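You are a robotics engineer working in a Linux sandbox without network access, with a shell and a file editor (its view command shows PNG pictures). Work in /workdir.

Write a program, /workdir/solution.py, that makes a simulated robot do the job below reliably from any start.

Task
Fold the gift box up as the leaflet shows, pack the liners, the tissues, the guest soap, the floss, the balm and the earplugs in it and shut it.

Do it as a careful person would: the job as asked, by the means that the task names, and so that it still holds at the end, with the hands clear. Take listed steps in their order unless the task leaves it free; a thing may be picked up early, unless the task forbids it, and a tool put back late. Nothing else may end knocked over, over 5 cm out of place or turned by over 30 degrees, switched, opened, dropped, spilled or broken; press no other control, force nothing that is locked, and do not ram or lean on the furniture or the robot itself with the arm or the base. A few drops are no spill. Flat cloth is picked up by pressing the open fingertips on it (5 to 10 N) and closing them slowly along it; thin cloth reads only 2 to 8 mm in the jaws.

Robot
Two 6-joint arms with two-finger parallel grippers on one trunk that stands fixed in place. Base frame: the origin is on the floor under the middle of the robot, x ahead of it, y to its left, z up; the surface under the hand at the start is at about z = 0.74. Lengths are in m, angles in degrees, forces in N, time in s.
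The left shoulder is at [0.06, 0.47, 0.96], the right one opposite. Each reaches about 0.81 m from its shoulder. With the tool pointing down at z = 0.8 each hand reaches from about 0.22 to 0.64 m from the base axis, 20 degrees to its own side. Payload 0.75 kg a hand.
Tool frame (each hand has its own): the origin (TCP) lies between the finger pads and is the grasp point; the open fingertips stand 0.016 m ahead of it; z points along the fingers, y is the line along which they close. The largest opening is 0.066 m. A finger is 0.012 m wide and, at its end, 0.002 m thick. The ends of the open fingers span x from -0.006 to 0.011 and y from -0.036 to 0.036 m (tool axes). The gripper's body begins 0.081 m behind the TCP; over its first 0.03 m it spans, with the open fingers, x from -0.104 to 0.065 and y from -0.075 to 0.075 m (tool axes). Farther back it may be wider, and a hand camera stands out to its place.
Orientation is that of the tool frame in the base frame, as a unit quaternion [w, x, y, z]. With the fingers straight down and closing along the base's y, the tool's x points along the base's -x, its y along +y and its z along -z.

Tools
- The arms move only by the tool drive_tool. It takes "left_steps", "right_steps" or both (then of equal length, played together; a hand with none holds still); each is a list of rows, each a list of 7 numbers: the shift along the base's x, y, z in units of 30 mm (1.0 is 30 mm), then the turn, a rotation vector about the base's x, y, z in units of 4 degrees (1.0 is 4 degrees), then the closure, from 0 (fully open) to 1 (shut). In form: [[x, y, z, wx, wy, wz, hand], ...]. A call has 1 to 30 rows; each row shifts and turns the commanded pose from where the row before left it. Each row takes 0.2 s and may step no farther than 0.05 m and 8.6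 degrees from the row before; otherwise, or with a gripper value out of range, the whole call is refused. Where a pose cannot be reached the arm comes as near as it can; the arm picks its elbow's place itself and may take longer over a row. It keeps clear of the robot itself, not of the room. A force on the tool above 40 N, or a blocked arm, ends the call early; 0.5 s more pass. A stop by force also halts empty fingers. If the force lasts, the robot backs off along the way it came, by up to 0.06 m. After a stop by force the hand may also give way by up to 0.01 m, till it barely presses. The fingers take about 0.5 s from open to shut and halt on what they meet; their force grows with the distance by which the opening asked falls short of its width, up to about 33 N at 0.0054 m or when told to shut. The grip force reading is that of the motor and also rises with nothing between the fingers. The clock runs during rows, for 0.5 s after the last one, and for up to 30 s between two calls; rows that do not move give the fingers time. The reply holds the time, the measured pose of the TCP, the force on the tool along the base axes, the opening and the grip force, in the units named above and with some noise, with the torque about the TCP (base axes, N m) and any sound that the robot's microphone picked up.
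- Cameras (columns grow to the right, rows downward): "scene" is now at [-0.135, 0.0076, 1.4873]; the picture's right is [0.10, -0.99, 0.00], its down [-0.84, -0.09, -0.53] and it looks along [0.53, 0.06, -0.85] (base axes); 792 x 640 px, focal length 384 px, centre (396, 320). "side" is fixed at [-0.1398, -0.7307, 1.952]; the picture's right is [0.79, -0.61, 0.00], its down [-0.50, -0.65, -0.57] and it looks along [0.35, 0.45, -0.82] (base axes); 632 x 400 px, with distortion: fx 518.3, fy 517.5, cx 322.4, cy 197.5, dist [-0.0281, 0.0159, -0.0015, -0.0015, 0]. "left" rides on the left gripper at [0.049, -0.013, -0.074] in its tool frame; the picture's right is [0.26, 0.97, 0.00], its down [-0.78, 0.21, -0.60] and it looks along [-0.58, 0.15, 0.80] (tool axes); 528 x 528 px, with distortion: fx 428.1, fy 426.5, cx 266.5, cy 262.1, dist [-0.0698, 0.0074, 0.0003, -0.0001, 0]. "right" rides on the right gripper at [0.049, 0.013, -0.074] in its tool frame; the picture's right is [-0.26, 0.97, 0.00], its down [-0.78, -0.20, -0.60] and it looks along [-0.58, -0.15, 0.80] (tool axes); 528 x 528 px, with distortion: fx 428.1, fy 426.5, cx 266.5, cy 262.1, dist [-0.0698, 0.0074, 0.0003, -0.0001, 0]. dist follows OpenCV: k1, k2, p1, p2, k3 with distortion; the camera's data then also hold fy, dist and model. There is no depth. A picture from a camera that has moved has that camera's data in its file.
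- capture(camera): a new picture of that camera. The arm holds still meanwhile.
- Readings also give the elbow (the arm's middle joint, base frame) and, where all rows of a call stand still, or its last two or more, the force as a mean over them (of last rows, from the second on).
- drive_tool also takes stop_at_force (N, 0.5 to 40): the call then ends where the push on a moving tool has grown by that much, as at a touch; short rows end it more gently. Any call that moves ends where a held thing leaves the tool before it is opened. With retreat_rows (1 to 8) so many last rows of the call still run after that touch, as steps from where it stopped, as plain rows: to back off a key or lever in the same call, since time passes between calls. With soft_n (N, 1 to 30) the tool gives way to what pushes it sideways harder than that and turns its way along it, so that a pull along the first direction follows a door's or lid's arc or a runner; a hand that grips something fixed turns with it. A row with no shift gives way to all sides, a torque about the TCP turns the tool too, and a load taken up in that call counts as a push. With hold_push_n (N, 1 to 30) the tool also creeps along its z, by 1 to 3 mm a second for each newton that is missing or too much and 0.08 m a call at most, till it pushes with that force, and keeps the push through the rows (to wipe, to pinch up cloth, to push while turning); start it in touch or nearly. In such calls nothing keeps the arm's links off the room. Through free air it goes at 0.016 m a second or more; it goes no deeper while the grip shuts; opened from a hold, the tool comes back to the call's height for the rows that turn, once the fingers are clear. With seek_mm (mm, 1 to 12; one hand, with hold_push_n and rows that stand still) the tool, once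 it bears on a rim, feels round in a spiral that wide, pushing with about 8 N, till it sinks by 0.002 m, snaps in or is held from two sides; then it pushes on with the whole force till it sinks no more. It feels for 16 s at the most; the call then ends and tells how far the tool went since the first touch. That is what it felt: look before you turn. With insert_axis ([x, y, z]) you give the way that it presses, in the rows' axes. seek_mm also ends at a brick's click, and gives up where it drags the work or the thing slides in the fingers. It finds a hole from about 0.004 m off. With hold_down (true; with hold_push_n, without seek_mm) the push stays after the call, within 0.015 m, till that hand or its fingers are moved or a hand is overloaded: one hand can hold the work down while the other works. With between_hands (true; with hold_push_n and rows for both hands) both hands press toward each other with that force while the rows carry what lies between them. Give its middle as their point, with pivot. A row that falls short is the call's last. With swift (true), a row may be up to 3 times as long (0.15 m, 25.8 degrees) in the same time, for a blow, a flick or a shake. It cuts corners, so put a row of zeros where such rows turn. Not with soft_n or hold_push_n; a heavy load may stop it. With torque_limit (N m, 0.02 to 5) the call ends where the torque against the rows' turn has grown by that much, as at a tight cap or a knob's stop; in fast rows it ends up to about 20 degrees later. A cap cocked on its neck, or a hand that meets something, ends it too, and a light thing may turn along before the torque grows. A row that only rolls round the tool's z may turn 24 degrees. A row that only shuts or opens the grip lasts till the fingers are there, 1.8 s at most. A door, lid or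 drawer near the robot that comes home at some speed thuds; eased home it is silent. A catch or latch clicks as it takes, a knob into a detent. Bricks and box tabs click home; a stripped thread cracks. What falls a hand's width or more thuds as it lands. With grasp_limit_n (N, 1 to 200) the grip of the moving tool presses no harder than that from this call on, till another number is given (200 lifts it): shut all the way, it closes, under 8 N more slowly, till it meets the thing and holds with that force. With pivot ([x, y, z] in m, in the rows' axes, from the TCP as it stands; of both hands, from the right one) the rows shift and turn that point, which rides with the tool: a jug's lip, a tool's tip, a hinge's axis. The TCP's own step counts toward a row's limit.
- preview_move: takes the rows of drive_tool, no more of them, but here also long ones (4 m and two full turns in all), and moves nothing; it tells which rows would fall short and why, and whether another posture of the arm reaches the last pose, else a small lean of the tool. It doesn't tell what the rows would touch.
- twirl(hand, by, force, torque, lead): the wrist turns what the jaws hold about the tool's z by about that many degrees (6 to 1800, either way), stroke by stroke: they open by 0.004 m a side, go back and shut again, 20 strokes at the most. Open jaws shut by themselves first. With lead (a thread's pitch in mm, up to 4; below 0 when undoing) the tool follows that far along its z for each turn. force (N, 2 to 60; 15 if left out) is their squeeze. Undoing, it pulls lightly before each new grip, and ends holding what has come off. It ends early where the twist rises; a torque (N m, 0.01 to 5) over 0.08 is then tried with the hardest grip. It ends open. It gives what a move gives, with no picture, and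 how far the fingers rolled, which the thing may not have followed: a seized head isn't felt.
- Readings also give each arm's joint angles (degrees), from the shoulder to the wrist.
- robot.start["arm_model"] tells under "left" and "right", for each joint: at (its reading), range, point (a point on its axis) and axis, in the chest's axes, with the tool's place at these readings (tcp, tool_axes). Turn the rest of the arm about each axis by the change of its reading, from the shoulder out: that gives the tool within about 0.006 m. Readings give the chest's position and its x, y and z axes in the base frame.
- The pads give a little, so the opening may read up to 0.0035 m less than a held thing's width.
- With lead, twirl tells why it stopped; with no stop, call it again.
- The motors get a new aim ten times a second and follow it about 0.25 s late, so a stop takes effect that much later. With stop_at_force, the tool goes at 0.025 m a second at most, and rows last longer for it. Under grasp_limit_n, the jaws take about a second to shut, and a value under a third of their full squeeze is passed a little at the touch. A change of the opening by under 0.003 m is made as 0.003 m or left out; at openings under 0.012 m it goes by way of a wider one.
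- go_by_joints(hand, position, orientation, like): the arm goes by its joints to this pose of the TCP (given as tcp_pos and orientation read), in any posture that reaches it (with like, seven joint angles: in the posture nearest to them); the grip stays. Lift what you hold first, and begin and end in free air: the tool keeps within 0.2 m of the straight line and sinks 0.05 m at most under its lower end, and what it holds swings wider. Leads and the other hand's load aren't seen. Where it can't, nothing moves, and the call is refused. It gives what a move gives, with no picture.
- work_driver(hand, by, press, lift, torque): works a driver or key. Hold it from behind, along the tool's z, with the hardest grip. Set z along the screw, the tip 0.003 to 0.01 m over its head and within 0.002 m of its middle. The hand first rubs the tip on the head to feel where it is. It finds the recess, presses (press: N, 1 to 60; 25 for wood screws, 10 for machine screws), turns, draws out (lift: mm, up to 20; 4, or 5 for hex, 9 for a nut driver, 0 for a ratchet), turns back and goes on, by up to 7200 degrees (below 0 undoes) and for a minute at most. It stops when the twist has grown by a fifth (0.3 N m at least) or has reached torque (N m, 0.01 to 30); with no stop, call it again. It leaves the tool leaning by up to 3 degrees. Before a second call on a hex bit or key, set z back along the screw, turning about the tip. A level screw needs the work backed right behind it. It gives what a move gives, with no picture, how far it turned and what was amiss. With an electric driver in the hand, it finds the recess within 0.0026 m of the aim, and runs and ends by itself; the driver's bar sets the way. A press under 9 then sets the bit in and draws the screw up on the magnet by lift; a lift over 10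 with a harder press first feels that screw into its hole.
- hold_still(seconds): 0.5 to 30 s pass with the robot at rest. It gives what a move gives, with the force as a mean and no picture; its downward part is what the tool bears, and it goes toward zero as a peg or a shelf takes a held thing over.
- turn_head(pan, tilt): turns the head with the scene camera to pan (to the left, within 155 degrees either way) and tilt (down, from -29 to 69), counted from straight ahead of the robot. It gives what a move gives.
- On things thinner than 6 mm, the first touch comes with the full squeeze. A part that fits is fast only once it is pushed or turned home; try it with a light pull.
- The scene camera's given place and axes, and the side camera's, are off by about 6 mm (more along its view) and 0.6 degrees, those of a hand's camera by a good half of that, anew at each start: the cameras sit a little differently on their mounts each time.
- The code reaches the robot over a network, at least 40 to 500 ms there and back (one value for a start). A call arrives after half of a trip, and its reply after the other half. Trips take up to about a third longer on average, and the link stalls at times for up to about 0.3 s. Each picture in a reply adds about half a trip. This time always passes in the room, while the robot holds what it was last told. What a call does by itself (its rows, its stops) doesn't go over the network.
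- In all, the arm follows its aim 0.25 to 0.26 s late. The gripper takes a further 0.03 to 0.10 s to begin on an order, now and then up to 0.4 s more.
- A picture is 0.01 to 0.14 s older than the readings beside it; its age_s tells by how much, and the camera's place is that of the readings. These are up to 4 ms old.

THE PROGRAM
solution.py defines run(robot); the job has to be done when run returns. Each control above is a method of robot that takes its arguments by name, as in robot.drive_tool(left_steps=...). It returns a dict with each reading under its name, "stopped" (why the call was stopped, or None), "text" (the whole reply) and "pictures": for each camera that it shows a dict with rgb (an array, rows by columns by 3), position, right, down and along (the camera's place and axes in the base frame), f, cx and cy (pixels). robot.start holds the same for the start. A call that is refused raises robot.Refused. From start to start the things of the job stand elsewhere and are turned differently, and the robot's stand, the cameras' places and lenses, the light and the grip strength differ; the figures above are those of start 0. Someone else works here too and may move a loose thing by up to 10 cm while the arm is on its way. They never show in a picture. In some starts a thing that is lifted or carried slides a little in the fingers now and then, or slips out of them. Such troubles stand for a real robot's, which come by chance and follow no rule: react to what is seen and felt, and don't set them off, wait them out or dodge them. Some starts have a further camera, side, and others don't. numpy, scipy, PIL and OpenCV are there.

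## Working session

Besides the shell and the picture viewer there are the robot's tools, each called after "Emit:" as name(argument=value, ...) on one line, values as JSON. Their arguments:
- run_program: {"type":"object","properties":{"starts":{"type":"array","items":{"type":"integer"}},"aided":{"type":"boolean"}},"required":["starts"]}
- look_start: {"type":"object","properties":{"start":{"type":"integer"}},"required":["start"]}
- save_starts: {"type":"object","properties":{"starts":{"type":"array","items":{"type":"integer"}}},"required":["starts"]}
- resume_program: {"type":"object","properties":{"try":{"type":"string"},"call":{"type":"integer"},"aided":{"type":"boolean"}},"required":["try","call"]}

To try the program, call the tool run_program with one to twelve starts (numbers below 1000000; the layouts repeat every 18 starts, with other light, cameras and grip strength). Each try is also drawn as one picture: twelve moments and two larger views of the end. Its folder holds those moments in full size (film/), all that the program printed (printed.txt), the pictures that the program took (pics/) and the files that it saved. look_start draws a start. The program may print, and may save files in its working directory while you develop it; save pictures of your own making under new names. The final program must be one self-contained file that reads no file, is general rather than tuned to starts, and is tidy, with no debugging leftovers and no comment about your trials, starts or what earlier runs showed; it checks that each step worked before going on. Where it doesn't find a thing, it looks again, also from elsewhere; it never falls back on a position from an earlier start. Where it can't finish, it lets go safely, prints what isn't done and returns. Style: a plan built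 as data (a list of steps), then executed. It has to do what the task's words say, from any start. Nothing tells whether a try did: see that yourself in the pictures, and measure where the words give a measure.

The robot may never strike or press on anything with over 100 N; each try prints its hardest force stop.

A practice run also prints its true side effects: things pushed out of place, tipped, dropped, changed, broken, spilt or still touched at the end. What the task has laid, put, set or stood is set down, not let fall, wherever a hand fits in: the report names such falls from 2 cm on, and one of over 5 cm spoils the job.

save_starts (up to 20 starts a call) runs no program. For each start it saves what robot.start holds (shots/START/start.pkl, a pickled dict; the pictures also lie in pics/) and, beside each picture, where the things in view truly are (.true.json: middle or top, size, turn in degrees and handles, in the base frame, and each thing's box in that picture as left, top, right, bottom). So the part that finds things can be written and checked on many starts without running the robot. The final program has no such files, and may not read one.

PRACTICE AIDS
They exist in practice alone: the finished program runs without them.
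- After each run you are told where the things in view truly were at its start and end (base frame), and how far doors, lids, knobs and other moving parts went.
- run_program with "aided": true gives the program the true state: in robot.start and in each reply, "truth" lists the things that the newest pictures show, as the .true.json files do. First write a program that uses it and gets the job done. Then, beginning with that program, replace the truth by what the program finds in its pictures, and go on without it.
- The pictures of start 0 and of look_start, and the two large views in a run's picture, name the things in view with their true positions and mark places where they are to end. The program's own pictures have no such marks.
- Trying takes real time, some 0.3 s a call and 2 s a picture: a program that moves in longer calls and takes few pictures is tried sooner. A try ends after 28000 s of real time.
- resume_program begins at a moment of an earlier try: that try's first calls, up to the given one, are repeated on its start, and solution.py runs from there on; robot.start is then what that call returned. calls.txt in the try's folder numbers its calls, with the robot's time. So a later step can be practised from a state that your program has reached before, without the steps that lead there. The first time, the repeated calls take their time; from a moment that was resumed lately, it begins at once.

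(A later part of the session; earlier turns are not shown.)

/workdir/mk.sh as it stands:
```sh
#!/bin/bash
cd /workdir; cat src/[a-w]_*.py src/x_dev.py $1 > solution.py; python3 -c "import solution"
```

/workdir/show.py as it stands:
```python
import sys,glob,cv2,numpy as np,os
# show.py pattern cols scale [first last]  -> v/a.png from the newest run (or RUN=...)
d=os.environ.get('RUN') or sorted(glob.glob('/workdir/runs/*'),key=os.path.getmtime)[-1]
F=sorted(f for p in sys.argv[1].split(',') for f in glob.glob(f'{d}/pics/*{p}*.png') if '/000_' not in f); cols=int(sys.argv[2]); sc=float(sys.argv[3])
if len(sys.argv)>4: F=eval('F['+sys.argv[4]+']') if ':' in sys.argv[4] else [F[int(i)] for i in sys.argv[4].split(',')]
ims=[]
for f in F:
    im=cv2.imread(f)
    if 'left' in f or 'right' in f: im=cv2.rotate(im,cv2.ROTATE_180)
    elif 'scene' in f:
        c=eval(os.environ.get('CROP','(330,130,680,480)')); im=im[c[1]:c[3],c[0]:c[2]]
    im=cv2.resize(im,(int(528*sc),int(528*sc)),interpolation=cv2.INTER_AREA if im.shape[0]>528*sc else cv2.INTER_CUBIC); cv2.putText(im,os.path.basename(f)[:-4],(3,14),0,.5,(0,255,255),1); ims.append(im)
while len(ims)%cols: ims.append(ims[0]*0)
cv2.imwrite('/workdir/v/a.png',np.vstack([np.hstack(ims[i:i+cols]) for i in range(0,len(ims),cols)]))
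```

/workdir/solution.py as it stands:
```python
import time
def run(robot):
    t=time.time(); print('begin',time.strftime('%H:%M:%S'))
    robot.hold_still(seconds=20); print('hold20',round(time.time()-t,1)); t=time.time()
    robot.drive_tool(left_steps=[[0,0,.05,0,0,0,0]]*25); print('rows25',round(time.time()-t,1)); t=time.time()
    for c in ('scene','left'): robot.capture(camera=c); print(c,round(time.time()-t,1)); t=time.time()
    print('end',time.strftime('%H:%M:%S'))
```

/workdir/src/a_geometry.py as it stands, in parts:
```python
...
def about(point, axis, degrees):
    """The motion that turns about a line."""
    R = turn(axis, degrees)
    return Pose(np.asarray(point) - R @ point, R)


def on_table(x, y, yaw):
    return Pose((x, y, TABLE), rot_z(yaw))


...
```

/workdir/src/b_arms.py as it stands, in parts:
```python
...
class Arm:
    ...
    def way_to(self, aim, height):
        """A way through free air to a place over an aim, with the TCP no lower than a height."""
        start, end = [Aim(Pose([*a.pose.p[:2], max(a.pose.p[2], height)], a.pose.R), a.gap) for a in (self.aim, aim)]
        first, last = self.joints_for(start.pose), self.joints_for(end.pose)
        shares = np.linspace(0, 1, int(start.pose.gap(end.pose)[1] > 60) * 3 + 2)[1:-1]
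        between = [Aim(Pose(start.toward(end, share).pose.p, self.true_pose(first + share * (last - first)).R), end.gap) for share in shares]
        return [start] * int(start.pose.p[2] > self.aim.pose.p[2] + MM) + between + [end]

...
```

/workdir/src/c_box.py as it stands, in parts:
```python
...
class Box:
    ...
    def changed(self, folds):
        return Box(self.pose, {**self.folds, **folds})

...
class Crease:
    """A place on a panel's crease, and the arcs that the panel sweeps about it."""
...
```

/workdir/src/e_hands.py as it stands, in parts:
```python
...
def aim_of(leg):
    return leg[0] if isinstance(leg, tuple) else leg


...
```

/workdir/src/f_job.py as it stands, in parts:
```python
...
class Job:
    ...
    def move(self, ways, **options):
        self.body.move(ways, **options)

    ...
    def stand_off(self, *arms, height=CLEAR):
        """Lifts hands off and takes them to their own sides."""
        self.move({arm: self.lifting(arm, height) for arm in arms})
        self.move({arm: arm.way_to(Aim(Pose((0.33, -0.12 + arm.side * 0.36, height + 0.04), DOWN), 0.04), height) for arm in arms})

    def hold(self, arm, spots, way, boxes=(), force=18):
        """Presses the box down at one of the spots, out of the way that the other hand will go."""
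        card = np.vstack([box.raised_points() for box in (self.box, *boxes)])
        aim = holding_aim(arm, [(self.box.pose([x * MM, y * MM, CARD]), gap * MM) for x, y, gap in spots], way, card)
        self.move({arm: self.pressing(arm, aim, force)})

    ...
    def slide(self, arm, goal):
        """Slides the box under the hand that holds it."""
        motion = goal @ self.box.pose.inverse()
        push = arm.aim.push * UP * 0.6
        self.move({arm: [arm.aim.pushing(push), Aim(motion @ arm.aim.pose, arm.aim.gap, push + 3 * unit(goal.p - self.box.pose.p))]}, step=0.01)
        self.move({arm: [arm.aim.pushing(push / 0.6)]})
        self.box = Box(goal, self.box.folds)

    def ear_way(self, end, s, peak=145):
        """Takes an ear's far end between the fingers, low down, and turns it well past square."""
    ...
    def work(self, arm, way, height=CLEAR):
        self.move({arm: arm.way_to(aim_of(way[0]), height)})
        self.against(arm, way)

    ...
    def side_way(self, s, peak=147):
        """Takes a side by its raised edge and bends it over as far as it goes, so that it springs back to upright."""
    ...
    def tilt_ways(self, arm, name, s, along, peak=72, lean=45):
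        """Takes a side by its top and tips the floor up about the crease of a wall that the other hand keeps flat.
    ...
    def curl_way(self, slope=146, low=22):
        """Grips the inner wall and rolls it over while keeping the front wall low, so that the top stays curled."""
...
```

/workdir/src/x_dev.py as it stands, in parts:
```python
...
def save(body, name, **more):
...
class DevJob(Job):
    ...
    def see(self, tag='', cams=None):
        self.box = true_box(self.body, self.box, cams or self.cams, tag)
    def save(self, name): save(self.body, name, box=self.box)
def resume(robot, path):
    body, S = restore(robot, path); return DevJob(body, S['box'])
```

Emit:
run_program(starts=[0,1,2,3,4,5], aided=true)

```text
start 0: the program ran to its end; ended at 27 s after 4 calls; force stops 0; side effects: none; picture: runs/039_start0/film.png
truly, at the start (base frame, m): gift box middle [0.419, -0.243, 0.741], turned 168.0 degrees; liners middle [0.346, 0.209, 0.757], turned -12.0 degrees; gift box inside top [0.418, -0.245, 0.743], turned 168.0 degrees; tissues middle [0.406, 0.116, 0.757], turned -8.0 degrees; guest soap middle [0.329, 0.133, 0.754], turned -16.0 degrees; floss middle [0.498, 0.176, 0.752], turned -107.0 degrees; balm middle [0.422, 0.192, 0.753], turned -92.0 degrees; earplugs middle [0.482, 0.1, 0.756], turned -10.0 degrees; gift box front wall middle [0.44, -0.144, 0.741], turned to -0.0 degrees (shut 90.0, open 0.0); gift box wall top middle [0.446, -0.116, 0.741], turned to -0.0 degrees (shut 90.0, open 0.0); gift box right front ear middle [0.317, -0.116, 0.741], turned to -0.0 degrees (shut 90.0, open 0.0); gift box inner wall middle [0.452, -0.089, 0.741], turned to -0.0 degrees (shut 90.0, open 0.0); gift box right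 side middle [0.295, -0.217, 0.741], turned to 0.0 degrees (shut 90.0, open 0.0); goods tray middle [0.414, 0.154, 0.746], turned -102.0 degrees; gift box left front ear middle [0.564, -0.17, 0.741], turned to -0.0 degrees (shut 90.0, open 0.0); gift box left side middle [0.542, -0.27, 0.741], turned to 0.0 degrees (shut 90.0, open 0.0)
truly, at the end (base frame, m): gift box middle [0.419, -0.243, 0.741], turned 168.0 degrees; liners middle [0.346, 0.209, 0.757], turned -12.0 degrees; gift box inside top [0.418, -0.245, 0.743], turned 168.0 degrees; tissues middle [0.406, 0.116, 0.757], turned -8.0 degrees; guest soap middle [0.329, 0.133, 0.754], turned -16.0 degrees; floss middle [0.498, 0.176, 0.752], turned -107.0 degrees; balm middle [0.422, 0.192, 0.753], turned -92.0 degrees; earplugs middle [0.482, 0.1, 0.756], turned -10.0 degrees; gift box front wall middle [0.44, -0.144, 0.741], turned to -0.0 degrees (shut 90.0, open 0.0); gift box wall top middle [0.446, -0.116, 0.741], turned to -0.0 degrees (shut 90.0, open 0.0); gift box right front ear middle [0.317, -0.116, 0.741], turned to -0.0 degrees (shut 90.0, open 0.0); gift box inner wall middle [0.452, -0.089, 0.741], turned to -0.0 degrees (shut 90.0, open 0.0); gift box right side middle [0.295, -0.217, 0.741], turned to 0.0 degrees (shut 90.0, open 0.0); gift box left front ear middle [0.564, -0.17, 0.741], turned to -0.0 degrees (shut 90.0, open 0.0); gift box left side middle [0.542, -0.27, 0.741], turned to 0.0 degrees (shut 90.0, open 0.0); gift box back wall middle [0.397, -0.343, 0.741], turned to -0.0 degrees (shut 90.0, open 0.0)
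truly, parts that move: gift box front wall turns from 90 (shut) to 0 (open) degrees: -0 at the start, -0 to -0 on the way, -0 at the end; gift box wall top turns from 90 (shut) to 0 (open) degrees: -0 at the start, -0 to -0 on the way, -0 at the end; gift box right front ear turns from 90 (shut) to 0 (open) degrees: -0 at the start, -0 to -0 on the way, -0 at the end; gift box inner wall turns from 90 (shut) to 0 (open) degrees: -0 at the start, -0 to -0 on the way, -0 at the end; gift box right side turns from 90 (shut) to 0 (open) degrees: 0 at the start, 0 to 0 on the way, 0 at the end; gift box left front ear turns from 90 (shut) to 0 (open) degrees: -0 at the start, -0 to -0 on the way, -0 at the end; gift box left side turns from 90 (shut) to 0 (open) degrees: 0 at the start, 0 to 0 on the way, 0 at the end; gift box back wall turns from 90 (shut) to 0 (open) degrees: -0 at the start, -0 to -0 on the way, -0 at the end
begin 18:54:16
hold20 12.8
rows25 4.9
scene 1.7
left 1.3
end 18:54:37

start 1: the program ran to its end; ended at 27 s after 4 calls; force stops 0; side effects: none; picture: runs/039_start1/film.png
truly, at the start (base frame, m): gift box middle [0.377, -0.15, 0.741], turned -161.0 degrees; liners middle [0.297, 0.172, 0.757], turned 45.0 degrees; gift box inside top [0.377, -0.152, 0.743], turned -161.0 degrees; tissues middle [0.407, 0.173, 0.757], turned 49.0 degrees; guest soap middle [0.352, 0.117, 0.754], turned 41.0 degrees; floss middle [0.406, 0.283, 0.752], turned -50.0 degrees; balm middle [0.351, 0.227, 0.753], turned -35.0 degrees; earplugs middle [0.461, 0.228, 0.756], turned 47.0 degrees; goods tray middle [0.379, 0.2, 0.746], turned -45.0 degrees; gift box right front ear middle [0.223, -0.095, 0.741], turned to -0.0 degrees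 (shut 90.0, open 0.0); gift box front wall middle [0.343, -0.054, 0.741], turned to -0.0 degrees (shut 90.0, open 0.0); gift box wall top middle [0.333, -0.027, 0.741], turned to -0.0 degrees (shut 90.0, open 0.0); gift box inner wall middle [0.324, -0.001, 0.741], turned to -0.0 degrees (shut 90.0, open 0.0); gift box right side middle [0.257, -0.192, 0.741], turned to 0.0 degrees (shut 90.0, open 0.0); gift box left front ear middle [0.462, -0.011, 0.741], turned to -0.0 degrees (shut 90.0, open 0.0); gift box right back ear middle [0.291, -0.288, 0.741], turned to 0.0 degrees (shut 90.0, open 0.0)
truly, at the end (base frame, m): gift box middle [0.377, -0.15, 0.741], turned -161.0 degrees; liners middle [0.297, 0.172, 0.757], turned 45.0 degrees; gift box inside top [0.377, -0.152, 0.743], turned -161.0 degrees; tissues middle [0.407, 0.173, 0.757], turned 49.0 degrees; guest soap middle [0.352, 0.117, 0.754], turned 41.0 degrees; floss middle [0.406, 0.283, 0.752], turned -50.0 degrees; balm middle [0.351, 0.227, 0.753], turned -35.0 degrees; earplugs middle [0.461, 0.228, 0.756], turned 47.0 degrees; gift box right front ear middle [0.223, -0.095, 0.741], turned to -0.0 degrees (shut 90.0, open 0.0); gift box front wall middle [0.343, -0.054, 0.741], turned to -0.0 degrees (shut 90.0, open 0.0); gift box wall top middle [0.333, -0.027, 0.741], turned to -0.0 degrees (shut 90.0, open 0.0); gift box inner wall middle [0.324, -0.001, 0.741], turned to -0.0 degrees (shut 90.0, open 0.0); gift box right side middle [0.257, -0.192, 0.741], turned to 0.0 degrees (shut 90.0, open 0.0); goods tray middle [0.379, 0.2, 0.746], turned -45.0 degrees; gift box left front ear middle [0.462, -0.011, 0.741], turned to -0.0 degrees (shut 90.0, open 0.0); gift box right back ear middle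 [0.291, -0.288, 0.741], turned to 0.0 degrees (shut 90.0, open 0.0)
truly, parts that move: gift box right front ear turns from 90 (shut) to 0 (open) degrees: -0 at the start, -0 to -0 on the way, -0 at the end; gift box front wall turns from 90 (shut) to 0 (open) degrees: -0 at the start, -0 to -0 on the way, -0 at the end; gift box wall top turns from 90 (shut) to 0 (open) degrees: -0 at the start, -0 to -0 on the way, -0 at the end; gift box inner wall turns from 90 (shut) to 0 (open) degrees: -0 at the start, -0 to -0 on the way, -0 at the end; gift box right side turns from 90 (shut) to 0 (open) degrees: 0 at the start, 0 to 0 on the way, 0 at the end; gift box left front ear turns from 90 (shut) to 0 (open) degrees: -0 at the start, -0 to -0 on the way, -0 at the end; gift box right back ear turns from 90 (shut) to 0 (open) degrees: 0 at the start, 0 to 0 on the way, 0 at the end
begin 18:54:43
hold20 13.1
rows25 4.6
scene 1.6
left 0.8
end 18:55:04

start 2: the program ran to its end; ended at 28 s after 4 calls; force stops 0; side effects: none; picture: runs/039_start2/film.png
truly, at the start (base frame, m): gift box middle [0.41, -0.216, 0.741], turned 147.0 degrees; liners middle [0.449, 0.206, 0.757], turned -83.0 degrees; gift box inside top [0.409, -0.218, 0.743], turned 147.0 degrees; tissues middle [0.38, 0.119, 0.757], turned -79.0 degrees; guest soap middle [0.372, 0.197, 0.754], turned -87.0 degrees; floss middle [0.467, 0.051, 0.752], turned -178.0 degrees; balm middle [0.458, 0.128, 0.753], turned -163.0 degrees; earplugs middle [0.389, 0.042, 0.756], turned -81.0 degrees; goods tray middle [0.419, 0.124, 0.746], turned -173.0 degrees; gift box right front ear middle [0.36, -0.061, 0.741], turned to -0.0 degrees (shut 90.0, open 0.0); gift box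 right side middle [0.304, -0.147, 0.741], turned to 0.0 degrees (shut 90.0, open 0.0); gift box front wall middle [0.465, -0.131, 0.741], turned to -0.0 degrees (shut 90.0, open 0.0); gift box wall top middle [0.481, -0.107, 0.741], turned to -0.0 degrees (shut 90.0, open 0.0); gift box right back ear middle [0.249, -0.232, 0.741], turned to 0.0 degrees (shut 90.0, open 0.0); gift box inner wall middle [0.496, -0.084, 0.741], turned to -0.0 degrees (shut 90.0, open 0.0); gift box back wall middle [0.355, -0.302, 0.741], turned to -0.0 degrees (shut 90.0, open 0.0)
truly, at the end (base frame, m): gift box middle [0.41, -0.216, 0.741], turned 147.0 degrees; liners middle [0.449, 0.206, 0.757], turned -83.0 degrees; gift box inside top [0.409, -0.218, 0.743], turned 147.0 degrees; tissues middle [0.38, 0.119, 0.757], turned -79.0 degrees; guest soap middle [0.372, 0.197, 0.754], turned -87.0 degrees; floss middle [0.467, 0.051, 0.752], turned -178.0 degrees; balm middle [0.458, 0.128, 0.753], turned -163.0 degrees; earplugs middle [0.389, 0.042, 0.756], turned -81.0 degrees; goods tray middle [0.419, 0.124, 0.746], turned -173.0 degrees; gift box right front ear middle [0.36, -0.061, 0.741], turned to -0.0 degrees (shut 90.0, open 0.0); gift box right side middle [0.304, -0.147, 0.741], turned to 0.0 degrees (shut 90.0, open 0.0); gift box front wall middle [0.465, -0.131, 0.741], turned to -0.0 degrees (shut 90.0, open 0.0); gift box wall top middle [0.481, -0.107, 0.741], turned to -0.0 degrees (shut 90.0, open 0.0); gift box right back ear middle [0.249, -0.232, 0.741], turned to 0.0 degrees (shut 90.0, open 0.0); gift box inner wall middle [0.496, -0.084, 0.741], turned to -0.0 degrees (shut 90.0, open 0.0); gift box back wall middle [0.355, -0.302, 0.741], turned to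 -0.0 degrees (shut 90.0, open 0.0)
truly, parts that move: gift box right front ear turns from 90 (shut) to 0 (open) degrees: -0 at the start, -0 to -0 on the way, -0 at the end; gift box right side turns from 90 (shut) to 0 (open) degrees: 0 at the start, 0 to 0 on the way, 0 at the end; gift box front wall turns from 90 (shut) to 0 (open) degrees: -0 at the start, -0 to -0 on the way, -0 at the end; gift box wall top turns from 90 (shut) to 0 (open) degrees: -0 at the start, -0 to -0 on the way, -0 at the end; gift box right back ear turns from 90 (shut) to 0 (open) degrees: 0 at the start, 0 to 0 on the way, 0 at the end; gift box inner wall turns from 90 (shut) to 0 (open) degrees: -0 at the start, -0 to -0 on the way, -0 at the end; gift box back wall turns from 90 (shut) to 0 (open) degrees: -0 at the start, -0 to -0 on the way, -0 at the end
begin 18:54:17
hold20 13.6
rows25 5.6
scene 2.2
left 1.6
end 18:54:40

start 3: the program ran to its end; ended at 28 s after 4 calls; force stops 0; side effects: none; picture: runs/039_start3/film.png
truly, at the start (base frame, m): gift box middle [0.428, -0.247, 0.741], turned -175.0 degrees; liners middle [0.352, 0.158, 0.757], turned -13.0 degrees; gift box inside top [0.428, -0.249, 0.743], turned -175.0 degrees; tissues middle [0.411, 0.065, 0.757], turned -9.0 degrees; guest soap middle [0.335, 0.082, 0.754], turned -17.0 degrees; floss middle [0.504, 0.124, 0.752], turned -108.0 degrees; balm middle [0.428, 0.141, 0.753], turned -93.0 degrees; earplugs middle [0.487, 0.048, 0.756], turned -11.0 degrees; goods tray middle [0.419, 0.103, 0.746], turned -103.0 degrees; gift box right front ear middle [0.294, -0.155, 0.741], turned to -0.0 degrees (shut 90.0, open 0.0); gift box wall top middle [0.418, -0.117, 0.741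], turned to -0.0 degrees (shut 90.0, open 0.0); gift box front wall middle [0.42, -0.145, 0.741], turned to -0.0 degrees (shut 90.0, open 0.0); gift box inner wall middle [0.415, -0.089, 0.741], turned to -0.0 degrees (shut 90.0, open 0.0); gift box right side middle [0.302, -0.257, 0.741], turned to 0.0 degrees (shut 90.0, open 0.0); gift box left front ear middle [0.546, -0.134, 0.741], turned to -0.0 degrees (shut 90.0, open 0.0); gift box right back ear middle [0.31, -0.358, 0.741], turned to 0.0 degrees (shut 90.0, open 0.0)
truly, at the end (base frame, m): gift box middle [0.428, -0.247, 0.741], turned -175.0 degrees; liners middle [0.352, 0.158, 0.757], turned -13.0 degrees; gift box inside top [0.428, -0.249, 0.743], turned -175.0 degrees; tissues middle [0.411, 0.065, 0.757], turned -9.0 degrees; guest soap middle [0.335, 0.082, 0.754], turned -17.0 degrees; floss middle [0.504, 0.124, 0.752], turned -108.0 degrees; balm middle [0.428, 0.141, 0.753], turned -93.0 degrees; earplugs middle [0.487, 0.048, 0.756], turned -11.0 degrees; goods tray middle [0.419, 0.103, 0.746], turned -103.0 degrees; gift box right front ear middle [0.294, -0.155, 0.741], turned to -0.0 degrees (shut 90.0, open 0.0); gift box wall top middle [0.418, -0.117, 0.741], turned to -0.0 degrees (shut 90.0, open 0.0); gift box front wall middle [0.42, -0.145, 0.741], turned to -0.0 degrees (shut 90.0, open 0.0); gift box inner wall middle [0.415, -0.089, 0.741], turned to -0.0 degrees (shut 90.0, open 0.0); gift box right side middle [0.302, -0.257, 0.741], turned to 0.0 degrees (shut 90.0, open 0.0); gift box left front ear middle [0.546, -0.134, 0.741], turned to -0.0 degrees (shut 90.0, open 0.0); gift box right back ear middle [0.31, -0.358, 0.741], turned to 0.0 degrees (shut 90.0, open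 0.0)
truly, parts that move: gift box right front ear turns from 90 (shut) to 0 (open) degrees: -0 at the start, -0 to -0 on the way, -0 at the end; gift box wall top turns from 90 (shut) to 0 (open) degrees: -0 at the start, -0 to -0 on the way, -0 at the end; gift box front wall turns from 90 (shut) to 0 (open) degrees: -0 at the start, -0 to -0 on the way, -0 at the end; gift box inner wall turns from 90 (shut) to 0 (open) degrees: -0 at the start, -0 to -0 on the way, -0 at the end; gift box right side turns from 90 (shut) to 0 (open) degrees: 0 at the start, 0 to 0 on the way, 0 at the end; gift box left front ear turns from 90 (shut) to 0 (open) degrees: -0 at the start, -0 to -0 on the way, -0 at the end; gift box right back ear turns from 90 (shut) to 0 (open) degrees: 0 at the start, 0 to 0 on the way, 0 at the end
begin 18:54:15
hold20 12.6
rows25 4.8
scene 1.9
left 1.3
end 18:54:35

start 4: the program ran to its end; ended at 26 s after 4 calls; force stops 0; side effects: none; picture: runs/039_start4/film.png
truly, at the start (base frame, m): gift box middle [0.311, -0.092, 0.741], turned -163.0 degrees; liners middle [0.414, 0.304, 0.757], turned -100.0 degrees; gift box inside top [0.312, -0.094, 0.743], turned -163.0 degrees; tissues middle [0.324, 0.24, 0.757], turned -96.0 degrees; guest soap middle [0.338, 0.317, 0.754], turned -104.0 degrees; floss middle [0.388, 0.151, 0.752], turned 165.0 degrees; balm middle [0.401, 0.227, 0.753], turned -180.0 degrees; earplugs middle [0.312, 0.164, 0.756], turned -98.0 degrees; gift box front wall middle [0.282, 0.005, 0.741], turned to -0.0 degrees (shut 90.0, open 0.0); gift box left front ear middle [0.403, 0.043, 0.741], turned to -0.0 degrees (shut 90.0, open 0.0); gift box left side middle [0.433, -0.055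, 0.741], turned to 0.0 degrees (shut 90.0, open 0.0); gift box wall top middle [0.274, 0.032, 0.741], turned to -0.0 degrees (shut 90.0, open 0.0); gift box inner wall middle [0.266, 0.059, 0.741], turned to -0.0 degrees (shut 90.0, open 0.0); gift box back wall middle [0.341, -0.19, 0.741], turned to -0.0 degrees (shut 90.0, open 0.0); gift box left back ear middle [0.462, -0.152, 0.741], turned to 0.0 degrees (shut 90.0, open 0.0); goods tray middle [0.363, 0.234, 0.746], turned 170.0 degrees
truly, at the end (base frame, m): gift box middle [0.311, -0.092, 0.741], turned -163.0 degrees; liners middle [0.414, 0.304, 0.757], turned -100.0 degrees; gift box inside top [0.312, -0.094, 0.743], turned -163.0 degrees; tissues middle [0.324, 0.24, 0.757], turned -96.0 degrees; guest soap middle [0.338, 0.317, 0.754], turned -104.0 degrees; floss middle [0.388, 0.151, 0.752], turned 165.0 degrees; balm middle [0.401, 0.227, 0.753], turned -180.0 degrees; earplugs middle [0.312, 0.164, 0.756], turned -98.0 degrees; gift box front wall middle [0.282, 0.005, 0.741], turned to -0.0 degrees (shut 90.0, open 0.0); gift box left front ear middle [0.403, 0.043, 0.741], turned to -0.0 degrees (shut 90.0, open 0.0); gift box left side middle [0.433, -0.055, 0.741], turned to 0.0 degrees (shut 90.0, open 0.0); gift box wall top middle [0.274, 0.032, 0.741], turned to -0.0 degrees (shut 90.0, open 0.0); gift box inner wall middle [0.266, 0.059, 0.741], turned to -0.0 degrees (shut 90.0, open 0.0); gift box back wall middle [0.341, -0.19, 0.741], turned to -0.0 degrees (shut 90.0, open 0.0); gift box left back ear middle [0.462, -0.152, 0.741], turned to 0.0 degrees (shut 90.0, open 0.0); gift box right front ear middle [0.161, -0.031, 0.741], turned to -0.0 degrees (shut 90.0, open 0.0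)
truly, parts that move: gift box front wall turns from 90 (shut) to 0 (open) degrees: -0 at the start, -0 to -0 on the way, -0 at the end; gift box left front ear turns from 90 (shut) to 0 (open) degrees: -0 at the start, -0 to -0 on the way, -0 at the end; gift box left side turns from 90 (shut) to 0 (open) degrees: 0 at the start, 0 to 0 on the way, 0 at the end; gift box wall top turns from 90 (shut) to 0 (open) degrees: -0 at the start, -0 to -0 on the way, -0 at the end; gift box inner wall turns from 90 (shut) to 0 (open) degrees: -0 at the start, -0 to -0 on the way, -0 at the end; gift box back wall turns from 90 (shut) to 0 (open) degrees: -0 at the start, -0 to -0 on the way, -0 at the end; gift box left back ear turns from 90 (shut) to 0 (open) degrees: 0 at the start, 0 to 0 on the way, 0 at the end; gift box right front ear turns from 90 (shut) to 0 (open) degrees: -0 at the start, -0 to -0 on the way, -0 at the end
begin 18:54:43
hold20 13.1
rows25 4.4
scene 1.6
left 0.8
end 18:55:03

start 5: the program ran to its end; ended at 27 s after 4 calls; force stops 0; side effects: none; picture: runs/039_start5/film.png
truly, at the start (base frame, m): gift box middle [0.36, -0.082, 0.741], turned -143.0 degrees; liners middle [0.464, 0.232, 0.757], turned 167.0 degrees; gift box inside top [0.361, -0.083, 0.743], turned -143.0 degrees; tissues middle [0.404, 0.325, 0.757], turned 171.0 degrees; guest soap middle [0.48, 0.308, 0.754], turned 163.0 degrees; floss middle [0.311, 0.266, 0.752], turned 72.0 degrees; balm middle [0.387, 0.249, 0.753], turned 87.0 degrees; earplugs middle [0.328, 0.342, 0.756], turned 169.0 degrees; goods tray middle [0.396, 0.287, 0.746], turned 77.0 degrees; gift box front wall middle [0.299, 0.0, 0.741], turned to -0.0 degrees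 (shut 90.0, open 0.0); gift box wall top middle [0.282, 0.023, 0.741], turned to -0.0 degrees (shut 90.0, open 0.0); gift box inner wall middle [0.266, 0.045, 0.741], turned to -0.0 degrees (shut 90.0, open 0.0); gift box right front ear middle [0.198, -0.075, 0.741], turned to -0.0 degrees (shut 90.0, open 0.0); gift box right side middle [0.259, -0.157, 0.741], turned to 0.0 degrees (shut 90.0, open 0.0); gift box left front ear middle [0.4, 0.076, 0.741], turned to -0.0 degrees (shut 90.0, open 0.0); gift box left side middle [0.462, -0.006, 0.741], turned to 0.0 degrees (shut 90.0, open 0.0)
truly, at the end (base frame, m): gift box middle [0.36, -0.082, 0.741], turned -143.0 degrees; liners middle [0.464, 0.232, 0.757], turned 167.0 degrees; gift box inside top [0.361, -0.083, 0.743], turned -143.0 degrees; tissues middle [0.404, 0.325, 0.757], turned 171.0 degrees; guest soap middle [0.48, 0.308, 0.754], turned 163.0 degrees; floss middle [0.311, 0.266, 0.752], turned 72.0 degrees; balm middle [0.387, 0.249, 0.753], turned 87.0 degrees; earplugs middle [0.328, 0.342, 0.756], turned 169.0 degrees; goods tray middle [0.396, 0.287, 0.746], turned 77.0 degrees; gift box front wall middle [0.299, 0.0, 0.741], turned to -0.0 degrees (shut 90.0, open 0.0); gift box wall top middle [0.282, 0.023, 0.741], turned to -0.0 degrees (shut 90.0, open 0.0); gift box inner wall middle [0.266, 0.045, 0.741], turned to -0.0 degrees (shut 90.0, open 0.0); gift box right front ear middle [0.198, -0.075, 0.741], turned to -0.0 degrees (shut 90.0, open 0.0); gift box right side middle [0.259, -0.157, 0.741], turned to 0.0 degrees (shut 90.0, open 0.0); gift box left front ear middle [0.4, 0.076, 0.741], turned to -0.0 degrees (shut 90.0, open 0.0); gift box left side middle [0.462, -0.006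, 0.741], turned to 0.0 degrees (shut 90.0, open 0.0)
truly, parts that move: gift box front wall turns from 90 (shut) to 0 (open) degrees: -0 at the start, -0 to -0 on the way, -0 at the end; gift box wall top turns from 90 (shut) to 0 (open) degrees: -0 at the start, -0 to -0 on the way, -0 at the end; gift box inner wall turns from 90 (shut) to 0 (open) degrees: -0 at the start, -0 to -0 on the way, -0 at the end; gift box right front ear turns from 90 (shut) to 0 (open) degrees: -0 at the start, -0 to -0 on the way, -0 at the end; gift box right side turns from 90 (shut) to 0 (open) degrees: 0 at the start, 0 to 0 on the way, 0 at the end; gift box left front ear turns from 90 (shut) to 0 (open) degrees: -0 at the start, -0 to -0 on the way, -0 at the end; gift box left side turns from 90 (shut) to 0 (open) degrees: 0 at the start, 0 to 0 on the way, 0 at the end
begin 18:54:16
hold20 13.9
rows25 5.1
scene 1.9
left 1.1
end 18:54:38
```

```bash
cd /workdir; for d in $(ls -d runs/* | tail -6); do echo $d $(cat $d/printed.txt | tr '\n' ' '); done; nproc
```

```text
runs/039_start0 begin 18:54:16 hold20 12.8 rows25 4.9 scene 1.7 left 1.3 end 18:54:37
runs/039_start1 begin 18:54:43 hold20 13.1 rows25 4.6 scene 1.6 left 0.8 end 18:55:04
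runs/039_start2 begin 18:54:17 hold20 13.6 rows25 5.6 scene 2.2 left 1.6 end 18:54:40
runs/039_start3 begin 18:54:15 hold20 12.6 rows25 4.8 scene 1.9 left 1.3 end 18:54:35
runs/039_start4 begin 18:54:43 hold20 13.1 rows25 4.4 scene 1.6 left 0.8 end 18:55:03
runs/039_start5 begin 18:54:16 hold20 13.9 rows25 5.1 scene 1.9 left 1.1 end 18:54:38
2
```

```bash
cd /workdir; cat > exp.py <<'E'
def run(robot):
    j=resume(robot,'038_start16/sides'); L,R=j.left,j.right
    j.cams=('scene',); j.box=j.box.changed({'side-':60,'front ear+':-10})
    j.hold(R,[(0,-20,60)],[L.aim]); j.slide(R,on_table(.385,-.222,0)); j.stand_off(R); j.see('B')
    j.hold(L,[(40,102,60),(55,158,60)],j.side_way(-1)); j.work(R,j.side_way(-1)); j.see('side'); j.stand_off(L,R)
    j.hold(R,[(0,-20,60)],[L.aim]); j.slide(R,on_table(.36,-.22,0)); j.stand_off(R); j.see('E'); j.save('sides')
    for s in (1,-1):
        j.hold(L,[(-s*20,55,60),(-s*30,102,60)],j.ear_way('back',s)); j.work(R,j.ear_way('back',s)); j.see('ear'); j.stand_off(L,R)
    for s in (1,-1):
        j.hold(L,[(-s*55,158,60),(-s*72,165,35)],j.ear_way('front',s)); j.work(R,j.ear_way('front',s)); j.see('ear'); j.stand_off(L,R)
    j.see('all'); j.save('ears')
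    a,b=j.tilt_ways(R,'front',1,-.01); cr=Crease(j.box,'front')
    boxes=[Box(about(cr.origin,cr.axis,-t)@j.box.pose,{**j.box.folds,'front':t}) for t in (25,50,72)]
    j.hold(L,[(0,106,24)],a,boxes); j.work(R,a); j.stand_off(L); j.move({R:b}); j.see('tilt',('scene','right'))
    w=j.curl_way(); j.move({R:R.way_to(aim_of(w[0]),TABLE+.11)}); j.move({R:w}); j.see('curl',('scene','right')); j.save('curl')
E
./mk.sh exp.py
```

```text
(no output)
```

Emit:
resume_program(try="038_start16", call=205, aided=true)

```text
start 16: the program crashed; ended at 716 s after 37 calls; force stops 0; side effects: care box inner is still touched; care box left front ear is still touched; picture: runs/040_start16/film.png
truly, at the start (base frame, m): gift box middle [0.339, -0.138, 0.741], turned -178.0 degrees; liners middle [0.446, 0.136, 0.757], turned -178.0 degrees; gift box inside top [0.339, -0.139, 0.743], turned -178.0 degrees; tissues middle [0.365, 0.212, 0.757], turned -174.0 degrees; guest soap middle [0.444, 0.214, 0.754], turned 178.0 degrees; floss middle [0.29, 0.132, 0.752], turned 87.0 degrees; balm middle [0.368, 0.134, 0.753], turned 102.0 degrees; earplugs middle [0.288, 0.21, 0.756], turned -176.0 degrees; gift box front wall middle [0.336, -0.036, 0.741], turned to -0.0 degrees (shut 90.0, open 0.0); gift box wall top middle [0.336, -0.008, 0.741], turned to -0.0 degrees (shut 90.0, open 0.0); gift box inner wall middle [0.335, 0.02, 0.741], turned to -0.0 degrees (shut 90.0, open 0.0); gift box left front ear middle [0.463, -0.032, 0.741], turned to -0.0 degrees (shut 90.0, open 0.0); goods tray middle [0.367, 0.173, 0.746], turned 92.0 degrees; gift box right front ear middle [0.21, -0.039, 0.741], turned to -0.0 degrees (shut 90.0, open 0.0);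 gift box left side middle [0.466, -0.134, 0.741], turned to 0.0 degrees (shut 90.0, open 0.0); gift box right side middle [0.213, -0.141, 0.741], turned to 0.0 degrees (shut 90.0, open 0.0)
truly, at the end (base frame, m): gift box middle [0.355, -0.212, 0.742], turned -179.0 degrees; liners middle [0.446, 0.136, 0.757], turned -178.0 degrees; gift box inside top [0.355, -0.214, 0.743], turned -179.0 degrees; tissues middle [0.365, 0.212, 0.757], turned -174.0 degrees; guest soap middle [0.444, 0.214, 0.754], turned 178.0 degrees; floss middle [0.29, 0.132, 0.752], turned 87.0 degrees; balm middle [0.368, 0.134, 0.753], turned 102.0 degrees; earplugs middle [0.288, 0.21, 0.756], turned -176.0 degrees; gift box left front ear middle [0.44, -0.16, 0.769], turned to 138.2 degrees (shut 90.0, open 0.0); gift box left side middle [0.459, -0.211, 0.766], turned to 82.7 degrees (shut 90.0, open 0.0); gift box inner wall middle [0.353, -0.054, 0.741], turned to 0.2 degrees (shut 90.0, open 0.0); gift box right front ear middle [0.243, -0.111, 0.766], turned to -11.5 degrees (shut 90.0, open 0.0); gift box wall top middle [0.353, -0.082, 0.741], turned to -0.2 degrees (shut 90.0, open 0.0); gift box front wall middle [0.354, -0.11, 0.742], turned to 0.0 degrees (shut 90.0, open 0.0); gift box left back ear middle [0.433, -0.291, 0.77], turned to 77.0 degrees (shut 90.0, open 0.0); gift box back wall middle [0.356, -0.314, 0.742], turned to -0.0 degrees (shut 90.0, open 0.0)
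truly, parts that move: gift box front wall turns from 90 (shut) to 0 (open) degrees: -0 at the start, -0.1 to 0.2 on the way, 0 at the end; gift box wall top turns from 90 (shut) to 0 (open) degrees: -0 at the start, -0.2 to 0.5 on the way, -0.2 at the end; gift box inner wall turns from 90 (shut) to 0 (open) degrees: -0 at the start, -0 to 0.2 on the way, 0.2 at the end; gift box left front ear turns from 90 (shut) to 0 (open) degrees: -0 at the start, -10.4 to 145.7 on the way, 138.2 at the end; gift box right front ear turns from 90 (shut) to 0 (open) degrees: -0 at the start, -21.1 to -0 on the way, -11.5 at the end; gift box left side turns from 90 (shut) to 0 (open) degrees: 0 at the start, 0 to 87.5 on the way, 82.7 at the end; gift box right side turns from 90 (shut) to 0 (open) degrees: 0 at the start, 0 to 146.8 on the way, 82.5 at the end; gift box left back ear turns from 90 (shut) to 0 (open) degrees: -10.5 at the start, -10.5 to 136.2 on the way, 77 at the end
Traceback (most recent call last):
  File "solution.py", line 1095, in run
    j.hold(L,[(-s*55,158,60),(-s*72,165,35)],j.ear_way('front',s)); j.work(R,j.ear_way('front',s)); j.see('ear'); j.stand_off(L,R)
                                                                    ~~~~~~^^^^^^^^^^^^^^^^^^^^^^^^
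  File "solution.py", line 835, in work
    self.against(arm, way)
    ~~~~~~~~~~~~^^^^^^^^^^
  File "solution.py", line 788, in against
    self.move({worker: way, holder: counter}, **options)
    ~~~~~~~~~^^^^^^^^^^^^^^^^^^^^^^^^^^^^^^^^^^^^^^^^^^^
  File "solution.py", line 1075, in move
    self.body.move(ways, **o)
    ~~~~~~~~~~~~~~^^^^^^^^^^^
  File "solution.py", line 330, in move
    raise Trouble('an arm was stopped: ' + str(reply['stopped'] or short[0]))
<run_path>.Trouble: an arm was stopped: stopped in row 1 (right hand): the held thing left the tool; the commanded pose is now the measured one
```

```bash
cd /workdir; ./lg; CROP='(360,150,660,450)' python3 show.py scene 5 0.6 1:
```

```text
B call 211 box [ 383.8 -220.7] -0.2 tilt 0 {'back ear-': -0.9, 'back ear+': -10.5}
side call 216 box [ 384.3 -221.9] -0.2 tilt 0 {'front ear+': -10.3, 'side-': 86.2, 'back ear-': -11.7, 'side+': 87.0, 'front ear-': -11.6}
E call 224 box [ 358.  -216.7] 0.6 tilt 0 {'back ear-': -11.7, 'back ear+': -10.5}
saved sides at call 224
ear call 229 box [ 359. -219.] 0.5 tilt 0 {'back ear+': 77.1, 'front ear-': -11.6, 'side+': 78.9, 'side-': 85.9}
ear call 236 box [ 356.8 -213. ] 0.6 tilt 0 {'back ear-': 66.6, 'front ear+': -10.3, 'side+': 78.9, 'side-': 82.5}
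```

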